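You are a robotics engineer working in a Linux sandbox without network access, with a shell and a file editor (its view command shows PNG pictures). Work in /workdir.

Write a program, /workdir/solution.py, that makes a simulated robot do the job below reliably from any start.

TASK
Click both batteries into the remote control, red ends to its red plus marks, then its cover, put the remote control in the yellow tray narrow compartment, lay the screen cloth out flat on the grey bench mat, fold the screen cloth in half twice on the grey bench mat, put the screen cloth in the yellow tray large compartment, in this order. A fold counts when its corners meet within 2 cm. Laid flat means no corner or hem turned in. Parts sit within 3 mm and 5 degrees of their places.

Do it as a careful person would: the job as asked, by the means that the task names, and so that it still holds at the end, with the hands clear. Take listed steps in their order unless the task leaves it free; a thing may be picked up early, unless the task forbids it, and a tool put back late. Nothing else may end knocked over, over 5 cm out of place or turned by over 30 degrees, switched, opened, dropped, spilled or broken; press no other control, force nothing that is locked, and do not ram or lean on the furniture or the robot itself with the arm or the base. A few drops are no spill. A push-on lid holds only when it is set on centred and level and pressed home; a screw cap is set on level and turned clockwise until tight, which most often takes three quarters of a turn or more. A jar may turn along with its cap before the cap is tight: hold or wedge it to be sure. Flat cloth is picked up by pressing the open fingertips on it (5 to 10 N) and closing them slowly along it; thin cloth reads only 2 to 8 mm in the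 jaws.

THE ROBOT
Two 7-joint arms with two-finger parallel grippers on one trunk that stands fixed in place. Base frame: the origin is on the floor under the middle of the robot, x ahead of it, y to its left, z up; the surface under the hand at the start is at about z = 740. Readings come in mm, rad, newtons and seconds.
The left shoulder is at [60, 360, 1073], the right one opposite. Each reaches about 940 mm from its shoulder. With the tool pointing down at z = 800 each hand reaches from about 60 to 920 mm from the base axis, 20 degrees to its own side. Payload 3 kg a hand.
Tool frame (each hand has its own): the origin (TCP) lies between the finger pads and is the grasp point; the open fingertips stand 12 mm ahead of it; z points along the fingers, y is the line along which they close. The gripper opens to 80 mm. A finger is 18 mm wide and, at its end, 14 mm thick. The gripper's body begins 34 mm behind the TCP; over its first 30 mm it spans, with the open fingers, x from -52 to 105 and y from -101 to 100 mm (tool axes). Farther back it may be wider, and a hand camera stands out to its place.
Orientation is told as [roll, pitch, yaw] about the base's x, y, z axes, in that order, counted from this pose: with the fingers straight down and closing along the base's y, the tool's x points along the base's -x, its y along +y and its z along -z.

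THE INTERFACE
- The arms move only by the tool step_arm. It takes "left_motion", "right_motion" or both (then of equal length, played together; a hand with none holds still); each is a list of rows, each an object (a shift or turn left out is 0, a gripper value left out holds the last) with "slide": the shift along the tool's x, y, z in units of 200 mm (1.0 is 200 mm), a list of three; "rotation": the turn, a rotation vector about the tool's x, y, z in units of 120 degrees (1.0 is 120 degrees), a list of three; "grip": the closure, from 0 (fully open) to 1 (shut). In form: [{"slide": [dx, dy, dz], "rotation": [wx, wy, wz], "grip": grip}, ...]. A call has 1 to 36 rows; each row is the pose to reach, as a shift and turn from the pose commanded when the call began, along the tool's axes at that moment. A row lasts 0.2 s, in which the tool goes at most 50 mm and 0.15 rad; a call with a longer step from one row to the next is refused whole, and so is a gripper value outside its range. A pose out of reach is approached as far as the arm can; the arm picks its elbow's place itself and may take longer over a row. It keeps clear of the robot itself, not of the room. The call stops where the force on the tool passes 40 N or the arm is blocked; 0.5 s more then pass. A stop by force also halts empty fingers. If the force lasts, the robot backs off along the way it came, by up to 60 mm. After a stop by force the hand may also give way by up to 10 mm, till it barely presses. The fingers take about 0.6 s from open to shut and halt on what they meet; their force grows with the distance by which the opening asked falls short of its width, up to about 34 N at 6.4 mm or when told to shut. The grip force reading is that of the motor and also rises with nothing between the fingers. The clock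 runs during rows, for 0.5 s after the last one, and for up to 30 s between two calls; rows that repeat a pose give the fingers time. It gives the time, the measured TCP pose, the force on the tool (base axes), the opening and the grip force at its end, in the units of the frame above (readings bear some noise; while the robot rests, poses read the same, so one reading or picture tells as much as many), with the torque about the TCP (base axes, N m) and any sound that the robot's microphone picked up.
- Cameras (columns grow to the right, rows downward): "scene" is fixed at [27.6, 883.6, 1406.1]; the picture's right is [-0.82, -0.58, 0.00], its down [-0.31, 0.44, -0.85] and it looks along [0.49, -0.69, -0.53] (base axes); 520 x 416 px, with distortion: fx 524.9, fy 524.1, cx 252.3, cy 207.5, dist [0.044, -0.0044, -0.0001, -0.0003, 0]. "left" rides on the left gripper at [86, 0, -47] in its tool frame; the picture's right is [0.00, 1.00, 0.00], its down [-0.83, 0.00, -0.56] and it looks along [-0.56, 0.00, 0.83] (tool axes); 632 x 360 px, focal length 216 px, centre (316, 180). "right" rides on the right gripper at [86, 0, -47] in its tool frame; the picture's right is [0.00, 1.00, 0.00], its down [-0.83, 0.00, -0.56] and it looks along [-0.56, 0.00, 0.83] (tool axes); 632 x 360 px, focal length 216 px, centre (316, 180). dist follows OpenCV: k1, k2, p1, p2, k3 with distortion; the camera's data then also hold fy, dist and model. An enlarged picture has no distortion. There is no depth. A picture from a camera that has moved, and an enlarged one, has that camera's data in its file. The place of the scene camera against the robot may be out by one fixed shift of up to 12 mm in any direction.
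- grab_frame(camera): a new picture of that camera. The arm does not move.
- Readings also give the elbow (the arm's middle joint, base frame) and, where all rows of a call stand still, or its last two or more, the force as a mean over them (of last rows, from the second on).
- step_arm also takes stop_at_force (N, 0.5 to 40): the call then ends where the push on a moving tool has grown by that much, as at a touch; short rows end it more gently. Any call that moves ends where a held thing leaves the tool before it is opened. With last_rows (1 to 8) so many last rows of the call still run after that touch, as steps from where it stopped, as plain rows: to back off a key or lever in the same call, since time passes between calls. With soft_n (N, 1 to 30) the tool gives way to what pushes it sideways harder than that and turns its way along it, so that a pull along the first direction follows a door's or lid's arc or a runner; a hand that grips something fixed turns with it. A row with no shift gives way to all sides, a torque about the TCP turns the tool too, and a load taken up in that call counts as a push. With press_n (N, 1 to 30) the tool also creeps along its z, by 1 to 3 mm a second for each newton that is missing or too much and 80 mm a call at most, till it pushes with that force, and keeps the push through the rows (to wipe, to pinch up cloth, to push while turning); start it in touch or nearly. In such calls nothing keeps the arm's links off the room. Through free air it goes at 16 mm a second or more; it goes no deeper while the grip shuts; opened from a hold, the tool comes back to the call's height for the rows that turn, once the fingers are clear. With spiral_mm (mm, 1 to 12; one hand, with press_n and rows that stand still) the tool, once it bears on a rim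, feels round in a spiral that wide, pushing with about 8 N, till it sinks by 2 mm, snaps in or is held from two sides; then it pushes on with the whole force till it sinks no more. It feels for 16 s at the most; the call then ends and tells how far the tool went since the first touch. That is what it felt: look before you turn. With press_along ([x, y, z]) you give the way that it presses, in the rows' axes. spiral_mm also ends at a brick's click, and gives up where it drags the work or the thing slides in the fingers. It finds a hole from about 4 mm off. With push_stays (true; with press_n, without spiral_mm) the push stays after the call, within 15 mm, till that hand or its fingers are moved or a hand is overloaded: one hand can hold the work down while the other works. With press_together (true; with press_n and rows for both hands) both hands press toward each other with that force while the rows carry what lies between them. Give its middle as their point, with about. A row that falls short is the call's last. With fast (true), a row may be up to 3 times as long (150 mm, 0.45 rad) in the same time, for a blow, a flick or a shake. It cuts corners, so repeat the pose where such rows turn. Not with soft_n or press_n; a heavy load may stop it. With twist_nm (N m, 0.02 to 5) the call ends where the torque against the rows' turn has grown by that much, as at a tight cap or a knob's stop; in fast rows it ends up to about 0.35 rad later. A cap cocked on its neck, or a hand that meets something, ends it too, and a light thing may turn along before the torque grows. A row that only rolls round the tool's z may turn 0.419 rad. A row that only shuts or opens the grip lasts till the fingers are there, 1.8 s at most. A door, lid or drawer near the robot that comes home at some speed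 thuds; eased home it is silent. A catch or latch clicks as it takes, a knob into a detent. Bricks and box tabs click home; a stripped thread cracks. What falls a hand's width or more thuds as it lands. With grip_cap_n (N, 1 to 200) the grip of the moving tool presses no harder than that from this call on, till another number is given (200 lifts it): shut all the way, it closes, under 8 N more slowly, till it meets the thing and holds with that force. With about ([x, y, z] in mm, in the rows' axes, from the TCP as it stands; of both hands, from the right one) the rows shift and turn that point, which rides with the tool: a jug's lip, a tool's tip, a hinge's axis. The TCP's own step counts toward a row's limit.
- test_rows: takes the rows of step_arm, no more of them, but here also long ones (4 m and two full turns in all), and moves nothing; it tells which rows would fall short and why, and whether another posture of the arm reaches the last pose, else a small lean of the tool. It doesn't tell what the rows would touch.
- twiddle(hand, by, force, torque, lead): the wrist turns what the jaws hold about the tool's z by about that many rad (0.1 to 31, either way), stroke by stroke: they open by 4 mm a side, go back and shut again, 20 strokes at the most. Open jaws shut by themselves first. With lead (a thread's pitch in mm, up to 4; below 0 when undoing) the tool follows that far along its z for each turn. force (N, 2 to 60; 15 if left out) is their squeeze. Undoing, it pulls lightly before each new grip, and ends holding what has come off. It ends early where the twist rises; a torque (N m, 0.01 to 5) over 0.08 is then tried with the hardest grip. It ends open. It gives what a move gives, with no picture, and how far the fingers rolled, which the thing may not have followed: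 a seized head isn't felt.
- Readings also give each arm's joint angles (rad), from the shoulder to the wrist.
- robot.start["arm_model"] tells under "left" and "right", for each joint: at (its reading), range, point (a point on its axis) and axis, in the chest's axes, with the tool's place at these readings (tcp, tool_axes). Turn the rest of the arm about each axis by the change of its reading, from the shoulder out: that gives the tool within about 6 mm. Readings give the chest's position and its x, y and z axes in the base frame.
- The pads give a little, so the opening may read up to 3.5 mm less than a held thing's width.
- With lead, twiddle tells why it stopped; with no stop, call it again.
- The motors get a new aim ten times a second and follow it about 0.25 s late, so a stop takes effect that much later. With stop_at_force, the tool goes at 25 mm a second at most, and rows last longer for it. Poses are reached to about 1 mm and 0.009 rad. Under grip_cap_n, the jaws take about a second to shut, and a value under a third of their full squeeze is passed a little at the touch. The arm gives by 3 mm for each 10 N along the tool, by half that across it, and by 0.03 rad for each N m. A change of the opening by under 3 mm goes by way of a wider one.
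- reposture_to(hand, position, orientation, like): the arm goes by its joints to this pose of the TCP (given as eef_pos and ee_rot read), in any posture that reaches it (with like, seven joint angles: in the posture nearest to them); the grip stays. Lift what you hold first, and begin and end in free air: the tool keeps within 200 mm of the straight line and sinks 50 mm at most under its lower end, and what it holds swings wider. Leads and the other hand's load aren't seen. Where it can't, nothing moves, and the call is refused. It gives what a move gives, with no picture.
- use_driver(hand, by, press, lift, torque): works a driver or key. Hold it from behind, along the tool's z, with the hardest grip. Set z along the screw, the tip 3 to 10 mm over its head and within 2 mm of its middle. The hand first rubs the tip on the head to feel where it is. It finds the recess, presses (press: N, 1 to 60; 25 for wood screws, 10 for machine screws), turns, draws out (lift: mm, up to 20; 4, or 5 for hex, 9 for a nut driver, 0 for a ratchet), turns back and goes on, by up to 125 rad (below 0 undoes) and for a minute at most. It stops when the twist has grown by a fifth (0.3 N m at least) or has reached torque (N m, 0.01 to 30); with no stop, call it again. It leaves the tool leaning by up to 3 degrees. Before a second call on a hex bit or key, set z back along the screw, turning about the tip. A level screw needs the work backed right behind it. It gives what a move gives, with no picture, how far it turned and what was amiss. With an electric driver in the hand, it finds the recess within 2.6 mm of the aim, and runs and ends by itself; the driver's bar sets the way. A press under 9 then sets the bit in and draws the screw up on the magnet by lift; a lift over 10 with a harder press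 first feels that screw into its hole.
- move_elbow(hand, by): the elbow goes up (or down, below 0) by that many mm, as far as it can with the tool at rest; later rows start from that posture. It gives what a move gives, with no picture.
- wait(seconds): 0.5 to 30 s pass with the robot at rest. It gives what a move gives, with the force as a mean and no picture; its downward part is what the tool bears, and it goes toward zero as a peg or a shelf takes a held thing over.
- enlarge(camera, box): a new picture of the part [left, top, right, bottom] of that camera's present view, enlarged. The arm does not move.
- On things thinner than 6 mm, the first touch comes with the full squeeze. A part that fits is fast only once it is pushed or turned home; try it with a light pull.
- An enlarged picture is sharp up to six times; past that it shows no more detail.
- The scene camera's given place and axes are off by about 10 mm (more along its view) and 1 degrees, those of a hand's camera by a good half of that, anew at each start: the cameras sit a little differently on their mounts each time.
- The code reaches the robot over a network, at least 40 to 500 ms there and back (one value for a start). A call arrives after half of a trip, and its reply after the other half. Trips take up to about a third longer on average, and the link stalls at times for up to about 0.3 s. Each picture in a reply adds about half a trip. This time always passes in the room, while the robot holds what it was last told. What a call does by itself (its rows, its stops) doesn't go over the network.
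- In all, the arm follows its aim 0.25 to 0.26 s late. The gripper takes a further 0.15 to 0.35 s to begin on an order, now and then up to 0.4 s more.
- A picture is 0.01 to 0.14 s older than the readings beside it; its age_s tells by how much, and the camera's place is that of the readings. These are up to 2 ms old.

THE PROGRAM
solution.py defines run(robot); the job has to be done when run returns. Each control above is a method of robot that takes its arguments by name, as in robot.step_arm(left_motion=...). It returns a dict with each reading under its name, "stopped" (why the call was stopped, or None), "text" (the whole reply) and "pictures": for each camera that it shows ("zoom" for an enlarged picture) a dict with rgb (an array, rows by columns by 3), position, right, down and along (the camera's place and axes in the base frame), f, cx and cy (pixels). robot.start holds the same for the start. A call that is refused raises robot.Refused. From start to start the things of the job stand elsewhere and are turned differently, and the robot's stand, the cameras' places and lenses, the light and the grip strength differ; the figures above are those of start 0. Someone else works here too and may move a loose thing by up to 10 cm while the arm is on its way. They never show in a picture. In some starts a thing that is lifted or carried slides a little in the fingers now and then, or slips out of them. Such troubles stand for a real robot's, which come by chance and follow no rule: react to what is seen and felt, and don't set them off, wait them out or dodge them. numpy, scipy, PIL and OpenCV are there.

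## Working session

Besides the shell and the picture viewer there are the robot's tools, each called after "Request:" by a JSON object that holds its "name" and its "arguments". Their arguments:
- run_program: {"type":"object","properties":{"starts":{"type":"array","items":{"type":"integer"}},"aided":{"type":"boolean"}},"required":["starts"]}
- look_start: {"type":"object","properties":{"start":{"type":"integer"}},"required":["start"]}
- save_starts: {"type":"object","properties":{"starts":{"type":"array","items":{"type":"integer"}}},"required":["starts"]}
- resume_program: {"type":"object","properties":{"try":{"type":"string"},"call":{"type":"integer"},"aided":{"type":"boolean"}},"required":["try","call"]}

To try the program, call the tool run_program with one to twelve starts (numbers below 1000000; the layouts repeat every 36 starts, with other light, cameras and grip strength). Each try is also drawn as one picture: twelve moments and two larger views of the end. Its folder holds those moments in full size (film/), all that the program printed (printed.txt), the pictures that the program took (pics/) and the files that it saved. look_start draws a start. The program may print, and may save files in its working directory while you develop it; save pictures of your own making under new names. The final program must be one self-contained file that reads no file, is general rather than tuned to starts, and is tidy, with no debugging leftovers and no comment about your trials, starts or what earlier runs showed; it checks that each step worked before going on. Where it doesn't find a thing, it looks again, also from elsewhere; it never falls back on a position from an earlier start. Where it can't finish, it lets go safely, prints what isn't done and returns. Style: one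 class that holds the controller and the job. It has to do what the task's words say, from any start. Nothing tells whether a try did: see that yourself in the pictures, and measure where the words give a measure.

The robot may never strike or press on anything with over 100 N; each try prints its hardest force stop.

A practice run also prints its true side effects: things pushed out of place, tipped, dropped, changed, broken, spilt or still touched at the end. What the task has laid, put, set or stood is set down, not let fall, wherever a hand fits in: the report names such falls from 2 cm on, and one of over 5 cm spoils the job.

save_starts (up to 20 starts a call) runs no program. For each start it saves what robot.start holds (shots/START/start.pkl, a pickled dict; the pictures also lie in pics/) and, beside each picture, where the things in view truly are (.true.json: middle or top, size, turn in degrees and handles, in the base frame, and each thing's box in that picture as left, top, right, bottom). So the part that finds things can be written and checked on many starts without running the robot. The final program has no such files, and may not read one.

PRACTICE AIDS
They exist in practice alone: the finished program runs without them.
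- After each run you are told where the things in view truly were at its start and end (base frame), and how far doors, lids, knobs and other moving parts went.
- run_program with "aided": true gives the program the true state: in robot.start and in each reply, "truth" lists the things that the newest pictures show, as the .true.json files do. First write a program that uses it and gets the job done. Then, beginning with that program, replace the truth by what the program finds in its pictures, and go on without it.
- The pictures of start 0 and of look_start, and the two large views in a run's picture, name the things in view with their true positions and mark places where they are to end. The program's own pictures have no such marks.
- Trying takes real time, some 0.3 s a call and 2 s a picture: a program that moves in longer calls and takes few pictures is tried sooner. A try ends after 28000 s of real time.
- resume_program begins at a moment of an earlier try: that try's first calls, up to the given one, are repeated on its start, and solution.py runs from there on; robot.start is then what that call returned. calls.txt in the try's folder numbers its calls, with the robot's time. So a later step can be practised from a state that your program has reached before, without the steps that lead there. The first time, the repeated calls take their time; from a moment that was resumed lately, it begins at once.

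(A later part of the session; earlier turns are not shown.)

```bash
cd /workdir; wc -l src/*.py dev/*.py; ls runs | tail -20
```

```text
  139 src/a_head.py
  195 src/b_motion.py
  166 src/c_see.py
  238 src/d_remote.py
   27 dev/ba0.py
   36 dev/ba1.py
   22 dev/ba2.py
   61 dev/base.py
   43 dev/cl.py
   31 dev/e1.py
   13 dev/e10.py
   17 dev/e11.py
   17 dev/e12.py
   18 dev/e13.py
   16 dev/e14.py
   19 dev/e15.py
   17 dev/e16.py
   27 dev/e2.py
   12 dev/e3.py
   24 dev/e4.py
   22 dev/e5.py
   17 dev/e6.py
   13 dev/e7.py
   16 dev/e8.py
   19 dev/e9.py
   31 dev/lay.py
   12 dev/ld.py
   78 dev/mot.py
   12 dev/o1.py
    6 dev/o2.py
   25 dev/o3.py
   24 dev/o4.py
   12 dev/o5.py
   16 dev/o6.py
    9 dev/o7.py
   10 dev/o8.py
   14 dev/rec.py
   20 dev/sheet.py
   13 dev/t1.py
   26 dev/t2.py
   10 dev/t3.py
   13 dev/t4.py
   26 dev/t5.py
    6 dev/t6.py
   15 dev/tile.py
 1603 total
030_start6
030_start8
031_start1
032_start3
033_start1
033_start2
033_start3
033_start35
033_start4
033_start6
034_start0
034_start11
034_start14
034_start17
034_start19
034_start29
034_start4
034_start6
034_start7
034_start8
```

```bash
cd /workdir; cat src/a_head.py src/b_motion.py
```

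```text
"""Fits batteries and cover to a remote control, folds a screen cloth, and puts both in the tray.

Lengths are in mm and angles in rad. A pose is [x, y, z, roll, pitch, yaw] in the base frame.
"""
from types import SimpleNamespace

import cv2
import numpy as np
from scipy.ndimage import map_coordinates
from scipy.optimize import least_squares
from scipy.spatial.transform import Rotation

HANDS = ("left", "right")
SHOULDER = {"left": np.array([60.0, 360.0, 1073.0]), "right": np.array([60.0, -360.0, 1073.0])}
YAW_MIDDLE = {"left": -0.785, "right": 0.785}  # middle of the wrist's range, from the arm's heading
YAW_SPAN = 2.86
TOOL_DOWN = np.diag([-1.0, 1.0, -1.0])
CAMERA_PLACE = np.array([85.6, 0.0, -47.0])
CAMERA_AXES = np.array([[0.0, 1.0, 0.0], [-0.8277, 0.0, -0.5612], [-0.5612, 0.0, 0.8277]]).T
CAMERA_SIZE = np.array([632, 360])
CAMERA_FOCAL = 215.9
NADIR = 0.596  # the pitch at which a hand's camera looks straight down
TIP = 12.0  # from the grasp point to the fingertips
TABLE = 740.0
CLEAR = 830.0  # a height of the grasp point from which the fingers clear everything on the mat
PARK = {"left": [430.0, 430.0, 1000.0, 0, 0, 0], "right": [430.0, -430.0, 1000.0, 0, 0, 0]}
REACH = (300.0, 785.0)  # from the shoulder, with the fingers down

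COLOURS = {"red": (-20, 12, 0.35), "orange": (13, 33, 0.45), "yellow": (36, 56, 0.45), "blue": (218, 255, 0.3)}
MAT_SIZE = np.array([448.0, 899.0])
BOARD_SIZE = np.array([210.0, 156.0])
BOARD_TOP = TABLE + 8
REMOTE_SIZE = np.array([175.0, 46.0, 27.0])
LABEL_SIZE = np.array([50.0, 22.0])
LABEL_PLACE = np.array([39.5, 0.0])
PLUS_PLACES = np.array([[-6.2, 10.1], [-6.2, -7.7]])
BAY = np.array([-51.0, 0.2])
SLOTS = BAY + np.array([[0.2, 8.8], [0.2, -8.8]])
SEATED = 16.0  # height of a seated battery's axis over the remote's underside
COVER_SIZE = np.array([63.4, 44.4, 18.0])
BATTERY_SIZE = np.array([49.5, 13.3])
BATTERY_RADIUS = 7.0
TRAY_SIZE = np.array([310.0, 215.0])
TRAY_RIM = TABLE + 25
TRAY_FLOOR = TABLE + 4
NARROW, DIVIDER, LARGE = 109.0, 65.0, -44.0  # along the tray, from its middle


def heading(angle):
    return np.array([np.cos(angle), np.sin(angle)])


def angle_of(vector):
    return float(np.arctan2(vector[1], vector[0]))


def wrap(angle, about=0.0, period=2 * np.pi):
    return (angle - about + period / 2) % period - period / 2 + about


def turn(points, angle):
    return np.asarray(points, float) @ np.array([heading(angle), heading(angle + np.pi / 2)])


def pose(xy, z, yaw=0.0, pitch=0.0, roll=0.0):
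    return np.array([xy[0], xy[1], z, roll, pitch, yaw], float)


def axes_of(tool):
    return Rotation.from_euler("xyz", tool[3:]).as_matrix() @ TOOL_DOWN


def raised(tool, by):
    return tool + [0, 0, by, 0, 0, 0]


def grid(half_x, half_y, step):
    return np.dstack(np.meshgrid(np.arange(-half_x, half_x + step / 2, step), np.arange(-half_y, half_y + step / 2, step)))


def tones_of(rgb):
    """Hue in degrees, saturation, brightness and redness, with the picture's greys made neutral."""
    some = rgb[::4, ::4].reshape(-1, 3) + 1.0
    greys = some[(some.min(1) > 0.7 * some.max(1)) & (some.max(1) > 80) & (some.max(1) < 240)]
    white = np.median(greys / greys.mean(1, keepdims=True), 0) if len(greys) > 200 else 1.0
    balanced = np.float32(rgb / (128 * white))
    hue, saturation, brightness = cv2.split(cv2.cvtColor(balanced, cv2.COLOR_RGB2HSV))
    return SimpleNamespace(hue=wrap(hue, 150, 360), saturation=saturation, brightness=brightness,
                           redness=np.maximum(balanced[..., 0] - balanced[..., 1:].max(-1) - 0.05, 0))


def coloured(view, colour):
    low, high, least = COLOURS[colour]
    tones = view.tones
    return (tones.hue > low) & (tones.hue < high) & (tones.saturation > least) & (tones.brightness > 0.15)


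def rim_of(size, step):
    """Points round a rectangle, and the outward way at each."""
    points, normals = [], []
    for quarter in range(4):
        out, along = np.roll(size, quarter) / 2
        spread = np.linspace(-0.96 * along, 0.96 * along, int(2 * along / step) + 1)
        points += list(turn(np.c_[np.full_like(spread, out), spread], quarter * np.pi / 2))
        normals += [heading(quarter * np.pi / 2)] * len(spread)
    return np.array(points), np.array(normals)


def box(centre, yaw, z, size=None):
    return SimpleNamespace(centre=np.array(centre[:2], float), yaw=yaw, z=z, size=size)


def gap_to(thing, points):
    """How far the points lie outside the thing's rectangle; below zero inside it."""
    over = np.abs(turn(points - thing.centre, -thing.yaw)) - thing.size / 2
    return np.linalg.norm(np.maximum(over, 0), axis=-1) + np.minimum(over.max(-1), 0)


def box_round(outline):
    """The rectangle whose sides fit the outline best; its yaw is that of its length."""
    centre, size, degrees = cv2.minAreaRect(np.float32(outline))
    half = np.array(sorted(size, reverse=True)) / 2
    yaw = np.radians(degrees) + np.pi / 2 * (size[0] < size[1])
    for limit in (0.25, 0.12, 0.06):
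        local = turn(outline - centre, -yaw)
        side = (np.abs(local) - half).argmax(1)
        out, along = np.take_along_axis(local, np.c_[side, 1 - side], 1).T
        near = (np.abs(np.abs(out) - half[side]) < 0.5 + limit * half[1]) & (np.abs(along) < 0.9 * half[1 - side])
        terms = np.c_[side == 0, side == 1, np.sign(out) * (side == 0), np.sign(out) * (side == 1), along * (2 * side - 1)]
        gaps = out - np.sign(out) * half[side]
        change = np.linalg.solve(terms[near].T @ terms[near] + 1e-3 * np.eye(5), terms[near].T @ gaps[near])
        centre, half, yaw = centre + turn(change[:2], yaw), half + change[2:4], yaw + change[4]
    return SimpleNamespace(centre=centre, size=2 * half, yaw=yaw, outline=outline, area=cv2.contourArea(np.float32(outline)))


class Unfinished(Exception):
    """A step of the job could not be done."""


class Job:
    """The controller and the job."""

    def __init__(self, robot):
        self.robot = robot
        self.reading = robot.start
        self.aim = {}
        for hand in HANDS:
            self.aim[hand] = np.r_[self.reading[hand + "_eef_pos"], self.reading[hand + "_ee_rot"]]
            self.aim[hand][5] = self.wrist_yaw(hand, self.aim[hand], self.aim[hand][5])
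        self.lens = {hand: np.zeros(6) for hand in HANDS}
        self.heard = ""
        self.mat = self.tray = self.board = self.remote = self.battery = self.cover = self.cloth = None

    # ---- moving ----

    @staticmethod
    def arm_heading(hand, xy):
        return angle_of(np.asarray(xy[:2]) - SHOULDER[hand][:2])

    def wrist_yaw(self, hand, xy, yaw, period=2 * np.pi):
        """The yaw, give or take whole periods, that is nearest the middle of the wrist's range."""
        return wrap(yaw, self.arm_heading(hand, xy) + YAW_MIDDLE[hand], period)

    def measured(self, hand):
        tool = np.r_[self.reading[hand + "_eef_pos"], self.reading[hand + "_ee_rot"]]
        tool[5] = wrap(tool[5], self.aim[hand][5])
        return tool

    def opening(self, hand):
        return self.reading[hand + "_opening"]

    def play(self, paths, openings=None, **options):
        """Runs each hand through its poses, a row each. Tells whether the last row was reached."""
        count = len(next(iter(paths.values())))
        done = 0
        while done < count:
            end = min(count, done + 36)
            while end > done + 1 and any(np.abs(path[end - 1] - self.aim[hand])[3:].sum() > 2.0
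                                         for hand, path in paths.items()):
                end -= 1
            motions = {}
            for hand, path in paths.items():
                axes = axes_of(self.aim[hand])
                rows = motions[hand + "_motion"] = []
                for index in range(done, end):
                    spin = Rotation.from_matrix(axes.T @ axes_of(path[index])).as_rotvec()
                    rows.append({"slide": list(axes.T @ (path[index] - self.aim[hand])[:3] / 200),
                                 "rotation": list(spin / np.radians(120))})
                    if openings is not None:
                        rows[-1]["grip"] = 1 - float(np.broadcast_to(openings, count)[index]) / 80
            self.reading = self.robot.step_arm(**motions, **options)
            self.heard += self.reading["text"].partition("heard:")[2].partition("\n")[0]
            strayed = self.reading["stopped"] or "out of reach" in self.reading["text"] or "press_n" in options
            for hand, path in paths.items():
                self.aim[hand] = np.array(path[end - 1])
                if strayed:
                    self.aim[hand] = self.measured(hand)
            gaps = np.array([self.aim[hand] - path[end - 1] for hand, path in paths.items()])
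            if "press_n" in options:
                gaps[:, 2] = 0
            if self.reading["stopped"] or (np.abs(gaps) > [4, 4, 4, 0.06, 0.06, 0.06]).any():
                return False
            done = end
        return True

    def move(self, targets, step=45.0, opening=None, **options):
        """Moves the hands in straight lines through their one or more target poses."""
        targets = {hand: np.atleast_2d(way) for hand, way in targets.items()}
        paths = {hand: [self.aim[hand]] for hand in targets}
        for index in range(len(next(iter(targets.values())))):
            legs = [way[index] - paths[hand][-1] for hand, way in targets.items()]
            rows = max(max(np.linalg.norm(leg[:3]) / step, np.abs(leg[3:]).sum() / 0.145, 1) for leg in legs)
            for hand, way in targets.items():
                paths[hand] += list(np.linspace(paths[hand][-1], way[index], int(np.ceil(rows)) + 1)[1:])
        return self.play({hand: path[1:] for hand, path in paths.items()}, opening, **options)

    def jaws(self, hands, openings, **options):
        """Takes the jaws through these openings with the hands at rest."""
        openings = np.atleast_1d(openings)
        return self.play({hand: [self.aim[hand]] * len(openings) for hand in hands}, openings, **options)

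    def travel(self, targets, opening=None, height=CLEAR):
        """Takes the hands up, across and down to their targets, and an idle hand out of the way."""
        idle = {hand: np.array(PARK[hand]) for hand in HANDS if hand not in targets}
        idle = {hand: park for hand, park in idle.items() if np.abs(park - self.aim[hand]).max() > 5}
        for group, width in ((idle, None), (targets, opening)):
            if not group:
                continue
            lifts = {hand: max(0, height - self.aim[hand][2]) for hand in group}
            if max(lifts.values()) > 1:
                self.move({hand: raised(self.aim[hand], lift) for hand, lift in lifts.items()})
            reached = self.move({hand: [raised(tool, max(0, height - tool[2])), tool] for hand, tool in group.items()},
                                opening=width)
        return reached

    def reach_margin(self, hand, places):
        spans = np.linalg.norm(np.atleast_2d(places)[:, :2] - SHOULDER[hand][:2], axis=1)
        return min(spans.min() - REACH[0], REACH[1] - spans.max())

    def hand_for(self, place):
        """The hand to look at a place: the right one, unless the place is on the left or out of its reach."""
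        return "right" if place[1] < 30 and self.reach_margin("right", place) > -60 else "left"

    def wrist_margin(self, hand, xy, yaw):
        return YAW_SPAN - abs(wrap(yaw - self.arm_heading(hand, xy) - YAW_MIDDLE[hand]))

    # ---- seeing ----

    @staticmethod
    def viewpoint(target, distance, yaw, pitch=NADIR):
        """The tool pose that puts the target in the middle of the hand's picture."""
        tool = pose(target, target[2], yaw, pitch)
        tool[:3] -= axes_of(tool) @ (CAMERA_AXES[:, 2] * distance + CAMERA_PLACE)
        return tool

    def camera(self, view, lens=None):
        """Place and axes of the camera that took the view."""
        lens = self.lens[view.hand] if lens is None else lens
        axes = axes_of(view.tool)
        mount = CAMERA_AXES @ Rotation.from_rotvec(lens[3:] / 200).as_matrix()
        return view.tool[:3] + axes @ (CAMERA_PLACE + lens[:3]), axes @ mount

    def project(self, view, points, lens=None):
        place, axes = self.camera(view, lens)
        seen = (np.asarray(points, float) - place) @ axes
        return seen[..., :2] / np.maximum(seen[..., 2:], 1) * view.focal + view.centre

    def picture(self, hand, target=None, reach=None):
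        """A view of all that the hand's camera sees, or an enlarged one of `reach` mm around the target."""
        view = SimpleNamespace(hand=hand, tool=self.measured(hand), focal=CAMERA_FOCAL, centre=CAMERA_SIZE / 2)
        if target is None:
            shot = self.robot.grab_frame(camera=hand)["pictures"][hand]
        else:
            place, axes = self.camera(view)
            half = np.clip(reach * view.focal / ((target - place) @ axes[:, 2]), 30, 178) * CAMERA_SIZE / CAMERA_SIZE[1]
            middle = np.clip(self.project(view, target), half, CAMERA_SIZE - half)
            box = [int(edge) for edge in (*(middle - half), *(middle + half))]
            shot = self.robot.enlarge(camera=hand, box=box)["pictures"]["zoom"]
        axes = np.array([shot["right"], shot["down"], shot["along"]]).T @ CAMERA_AXES.T
        view.tool = np.r_[shot["position"] - axes @ CAMERA_PLACE, Rotation.from_matrix(axes @ TOOL_DOWN).as_euler("xyz")]
        view.rgb = np.asarray(shot["rgb"], np.uint8)
        view.focal, view.centre = shot["f"], np.array([shot["cx"], shot["cy"]]) - 0.5
        view.tones = tones_of(view.rgb)
        return view

    def rays(self, view, pixels, lens=None):
        place, axes = self.camera(view, lens)
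        flat = (np.asarray(pixels, float) - view.centre) / view.focal
        ways = flat @ axes[:, :2].T + axes[:, 2]
        return place, ways / np.linalg.norm(ways, axis=-1, keepdims=True)

    def locate(self, view, pixels, z):
        """Where the pixels lie on the level plane at height z."""
        place, ways = self.rays(view, pixels)
        return (place + ways * (z - place[2]) / ways[..., 2:])[..., :2]

    def triangulate(self, views, pixels, seen, lens):
        """The points seen at pixels[view, point], and each view's misses, in mm at 200 mm from the camera."""
        places, ways = map(np.array, zip(*(self.rays(view, row, lens) for view, row in zip(views, pixels))))
        across = (np.eye(3) - ways[..., :, None] * ways[..., None, :]) * seen[..., None, None]
        points = np.linalg.solve(across.sum(0) + 1e-9 * np.eye(3),
                                 np.einsum("vpij,vj->pi", across, places)[..., None])[..., 0]
        misses = [(self.project(view, points, lens) - row) * 200 / view.focal for view, row in zip(views, pixels)]
        return points, misses * seen[..., None]

    def fit_lens(self, views):
        """The camera's errors of mounting, from details matched between the views."""
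        sift = cv2.SIFT_create(contrastThreshold=0.008, enable_precise_upscale=True)
        found = [sift.detectAndCompute(cv2.cvtColor(view.rgb, cv2.COLOR_RGB2GRAY), None) for view in views]
        if min(len(spots) for spots, _ in found) < 10:
            return None
        pixels = np.zeros((len(views), len(found[0][0]), 2))
        seen = np.zeros(pixels.shape[:2], bool)
        for index, (spots, looks) in enumerate(found):
            for best, second in cv2.BFMatcher().knnMatch(found[0][1], looks, k=2):
                if best.distance < 0.75 * second.distance:
                    pixels[index, best.queryIdx] = spots[best.trainIdx].pt
                    seen[index, best.queryIdx] = True
        lens = np.zeros(6)
        for limit in (9.0, 3.0, 1.0, 0.4):
            used = seen.copy()
            for index in range(1, len(views)):
                pair = [0, index]
                points, misses = self.triangulate([views[0], views[index]], pixels[pair], seen[pair], lens)
                used[index] &= (np.linalg.norm(misses[0], axis=-1) < limit) & (np.abs(points[:, 2] - 765) < 60)
            used &= np.linalg.norm(self.triangulate(views, pixels, used, lens)[1], axis=-1).max(0) < 1.5 * limit
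            if used[1:].sum(1).min() < 6:
                return None
            tracks = used.sum(0) > 1
            lens = least_squares(
                lambda guess: np.r_[self.triangulate(views, pixels[:, tracks], used[:, tracks], guess)[1].ravel(),
                                    0.03 * guess], lens, loss="soft_l1", f_scale=limit / 4).x
        self.debug = used.sum(1), self.triangulate(views, pixels[:, tracks], used[:, tracks], lens)[1][used[:, tracks]].std().round(3)
        return lens
```

```bash
cd /workdir; cat src/c_see.py
```

```text
    def sample(self, view, image, xy, z):
        """The image's values at these places on the level plane at height z; nan outside the view."""
        xy = np.asarray(xy, float)
        pixels = self.project(view, np.concatenate([xy, np.full(xy.shape[:-1] + (1,), z)], -1))
        return map_coordinates(np.float32(image), np.moveaxis(pixels[..., ::-1], -1, 0), order=1, cval=np.nan)

    def patches(self, view, mask, z, least):
        """The mask's whole patches of at least that area, as boxes on the level plane at height z, largest first."""
        contours, family = cv2.findContours(np.uint8(mask), cv2.RETR_CCOMP, cv2.CHAIN_APPROX_NONE)
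        outlines = [np.float32(self.locate(view, contour[:, 0], z)) for index, contour in enumerate(contours)
                    if family[0, index, 3] < 0 and len(contour) > 12
                    and ((contour > 0) & (contour < np.array(mask.shape[::-1]) - 1)).all()]
        boxes = [box_round(outline) for outline in outlines if cv2.contourArea(outline) > least]
        return sorted(boxes, key=lambda patch: -patch.area)

    def snap(self, view, image, guess, size, z, rounds):
        """Shifts and turns a rectangle to where the image rises most on the way out across its sides.

        Each round gives a step in mm, how many steps it shifts, and how many it turns.
        """
        points, normals = rim_of(size, size.sum() / 60)
        centre, yaw = guess.centre, guess.yaw
        for step, shifts, turns in rounds:
            centres = centre + grid(shifts * step, shifts * step, step).reshape(-1, 1, 2)
            yaws = yaw + np.arange(-turns, turns + 1) * step / np.linalg.norm(size / 2)
            rises = np.array([np.subtract(*(self.sample(view, image, centres + turn(points + way * normals, angle), z)
                                            for way in (0.7 * step + 0.3, -0.7 * step - 0.3))) for angle in yaws])
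            scores = np.clip(np.nan_to_num(rises), -0.1, 0.25).mean(-1)
            best = np.unravel_index(scores.argmax(), scores.shape)
            centre, yaw = centres[best[1], 0], yaws[best[0]]
        return SimpleNamespace(centre=centre, yaw=yaw, size=size, z=z, score=scores.max())

    def at_height(self, view, thing, z, new_z):
        """Moves a thing that was taken to lie at height z to the height where it really lies."""
        place = self.camera(view)[0]
        thing.centre = place[:2] + (thing.centre - place[:2]) * (place[2] - new_z) / (place[2] - z)
        thing.z = new_z
        return thing

    def height_by_size(self, view, z, ratio):
        """The height of a thing that looks `ratio` times its size when taken to lie at height z."""
        camera_z = self.camera(view)[0][2]
        return camera_z - (camera_z - z) / ratio

    @staticmethod
    def floor_at(height, floors):
        """The floor that is at about this height, else the height itself."""
        nearest = min(floors, key=lambda floor: abs(floor - height))
        return nearest if height < nearest + 4.5 else min(height, TABLE + 45)

    def find_remote(self, view):
        """The remote control, by its label and its two red plus marks. Its yaw points from the bay to the label."""
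        top = BOARD_TOP + REMOTE_SIZE[2]
        model = LABEL_PLACE - PLUS_PLACES.mean(0)
        for level in (1.05, 0.85, 1.3):
            for label in self.patches(view, view.tones.brightness > level, top, 600):
                if np.abs(label.size - LABEL_SIZE).max() > 6:
                    continue
                for yaw in (label.yaw, label.yaw + np.pi):
                    areas = [label.centre + turn(grid(9, 8, 0.4) + plus - LABEL_PLACE, yaw) for plus in PLUS_PLACES]
                    reds = [np.nan_to_num(self.sample(view, view.tones.redness, area, top)) for area in areas]
                    if not 0.015 < min(red.mean() for red in reds) <= max(red.mean() for red in reds) < 0.35:
                        continue
                    marks = np.mean([np.average(area, (0, 1), np.dstack([red, red])) for area, red in zip(areas, reds)], 0)
                    height = self.height_by_size(view, top, np.linalg.norm(label.centre - marks) / np.linalg.norm(model))
                    remote = SimpleNamespace(centre=marks, yaw=angle_of(label.centre - marks) - angle_of(model), view=view)
                    remote.floor = self.floor_at(height - REMOTE_SIZE[2], (TABLE, TRAY_FLOOR, BOARD_TOP))
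                    self.at_height(view, remote, top, remote.floor + REMOTE_SIZE[2])
                    remote.centre = remote.centre - turn(PLUS_PLACES.mean(0), remote.yaw)
                    remote.dbg = height
                    return remote
        return None

    def find_batteries(self, view, z=BOARD_TOP + BATTERY_RADIUS):
        """The batteries in view, taken to lie at height z. Their yaws point to their red ends."""
        blue, red = coloured(view, "blue"), coloured(view, "red")
        ends = self.patches(view, red, z, 90)
        found = []
        for battery in self.patches(view, cv2.morphologyEx(np.uint8(blue | red), cv2.MORPH_CLOSE, np.ones((3, 3))), z, 450):
            offsets = [turn(end.centre - battery.centre, -battery.yaw) for end in ends]
            offsets = [offset[0] for offset in offsets if np.abs(np.abs(offset) - [17, 0]).max() < 5]
            if np.abs(battery.size - BATTERY_SIZE).max() < 10 and len(offsets) == 1:
                battery.yaw += np.pi * (offsets[0] < 0)
                battery.centre = battery.centre + 0.7 * heading(battery.yaw)
                battery.z = z
                found.append(battery)
        return found

    def find_loose_battery(self, view):
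        """Of the batteries that lie in no slot, the one nearest to where the last was."""
        seated = self.remote.floor + SEATED
        loose = [battery for battery in self.find_batteries(view, seated) if self.slot_of(battery) is None]
        for battery in loose:
            height = self.height_by_size(view, seated, battery.size[0] / BATTERY_SIZE[0]) - BATTERY_RADIUS
            self.at_height(view, battery, seated, self.floor_at(height, (TABLE, BOARD_TOP)) + BATTERY_RADIUS)
        return min(loose, key=lambda battery: np.linalg.norm(battery.centre - self.battery.centre), default=None)

    def find_cover(self, view):
        for level in (0.65, 0.75, 0.55, 0.9, 0.45):
            for cover in self.patches(view, view.tones.brightness < level, BOARD_TOP + COVER_SIZE[2], 2200):
                if np.abs(cover.size - COVER_SIZE[:2] - 2).max() < 9 and cover.area > 0.88 * cover.size.prod():
                    z = (BOARD_TOP if self.board and gap_to(self.board, cover.centre) < 0 else TABLE) + COVER_SIZE[2]
                    self.at_height(view, cover, BOARD_TOP + COVER_SIZE[2], z)
                    return self.snap(view, view.tones.brightness, cover, COVER_SIZE[:2], z, [(1.2, 4, 2), (0.2, 5, 4)])
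        return None

    def find_board(self, view, guess):
        board = self.snap(view, -view.tones.brightness, guess, BOARD_SIZE, BOARD_TOP, [(6, 20, 10), (2, 3, 3), (0.7, 3, 3)])
        print('  board', board.centre.round(1), np.degrees(board.yaw).round(1), round(board.score, 2))
        return board if board.score > 0.05 else None

    def find_mat(self, view):
        """The grey mat lies square to the robot, between paler or coloured surfaces."""
        outside = view.tones.brightness + view.tones.saturation
        mat = self.snap(view, outside, box([500, 100], 0, TABLE), MAT_SIZE, TABLE, [(4, 45, 0), (1.5, 3, 0)])
        print('  mat', mat.centre.round(1), round(mat.score, 2))
        return mat if mat.score > 0.06 else None

    def find_cloth(self, view):
        """The largest orange patch on the mat."""
        for patch in self.patches(view, coloured(view, "orange"), TABLE + 2, 9000):
            if gap_to(self.mat, patch.centre) < 0:
                patch.z, patch.view = TABLE + 2, view
                return patch
        return None

    def find_tray(self, view):
        """The tray, if all of it is in view. Its yaw points to the narrow compartment."""
        for patch in self.patches(view, coloured(view, "yellow"), TRAY_RIM, 0.7 * TRAY_SIZE.prod()):
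            if np.abs(patch.size - TRAY_SIZE).max() < 12:
                across = grid(12, 80, 1.0) + [DIVIDER, 0]
                yaws = (patch.yaw, patch.yaw + np.pi)
                profiles = [np.nanmedian(self.sample(view, view.tones.brightness, patch.centre + turn(across, yaw),
                                                     TRAY_RIM - 5), 0) for yaw in yaws]
                patch.yaw, patch.z = yaws[np.argmax(np.ptp(profiles, axis=1))], TRAY_RIM
                return patch
        return None

    def view_of(self, hand, target, distance, reach, yaw=None):
        """A view from straight above, with the target a little beyond the middle and so clear of the fingers."""
        facing = self.arm_heading(hand, target)
        if self.reach_margin(hand, target) < 90 and np.linalg.norm(target[:2] - SHOULDER[hand][:2]) < 500:
            facing += 2 * YAW_MIDDLE[hand]
        yaw = facing if yaw is None else wrap(yaw, facing, np.pi)
        beside = np.r_[heading(yaw) * max(0, reach - 0.33 * distance), 0]
        self.travel({hand: self.viewpoint(target + beside, distance, yaw)})
        return self.picture(hand, target, reach)

    def seek(self, name, finder, distance=165, reach=55):
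        """Looks at a thing from close by. Where it is not at its last place, searches for it from higher up."""
        guess = getattr(self, name)
        places = [guess.centre + offset for offset in ([0, 0], [0, 170], [0, -170], [-90, 60], [90, -60], [0, 380])]
        for _ in range(12):
            target = np.r_[guess.centre, guess.z]
            found = finder(self.view_of(self.hand_for(target), target, distance, reach, guess.yaw + np.pi / 2))
            if found and np.linalg.norm(found.centre - guess.centre) < 0.08 * distance:
                setattr(self, name, found)
                return found
            while not found and places:
                target = np.r_[np.clip(places.pop(0), [340, -450], [660, 550]), guess.z]
                found = finder(self.view_of(self.hand_for(target), target, max(distance, 320), reach + 130))
            if not found:
                break
            guess = found
        raise Unfinished(f"the {name} is not to be found")
```

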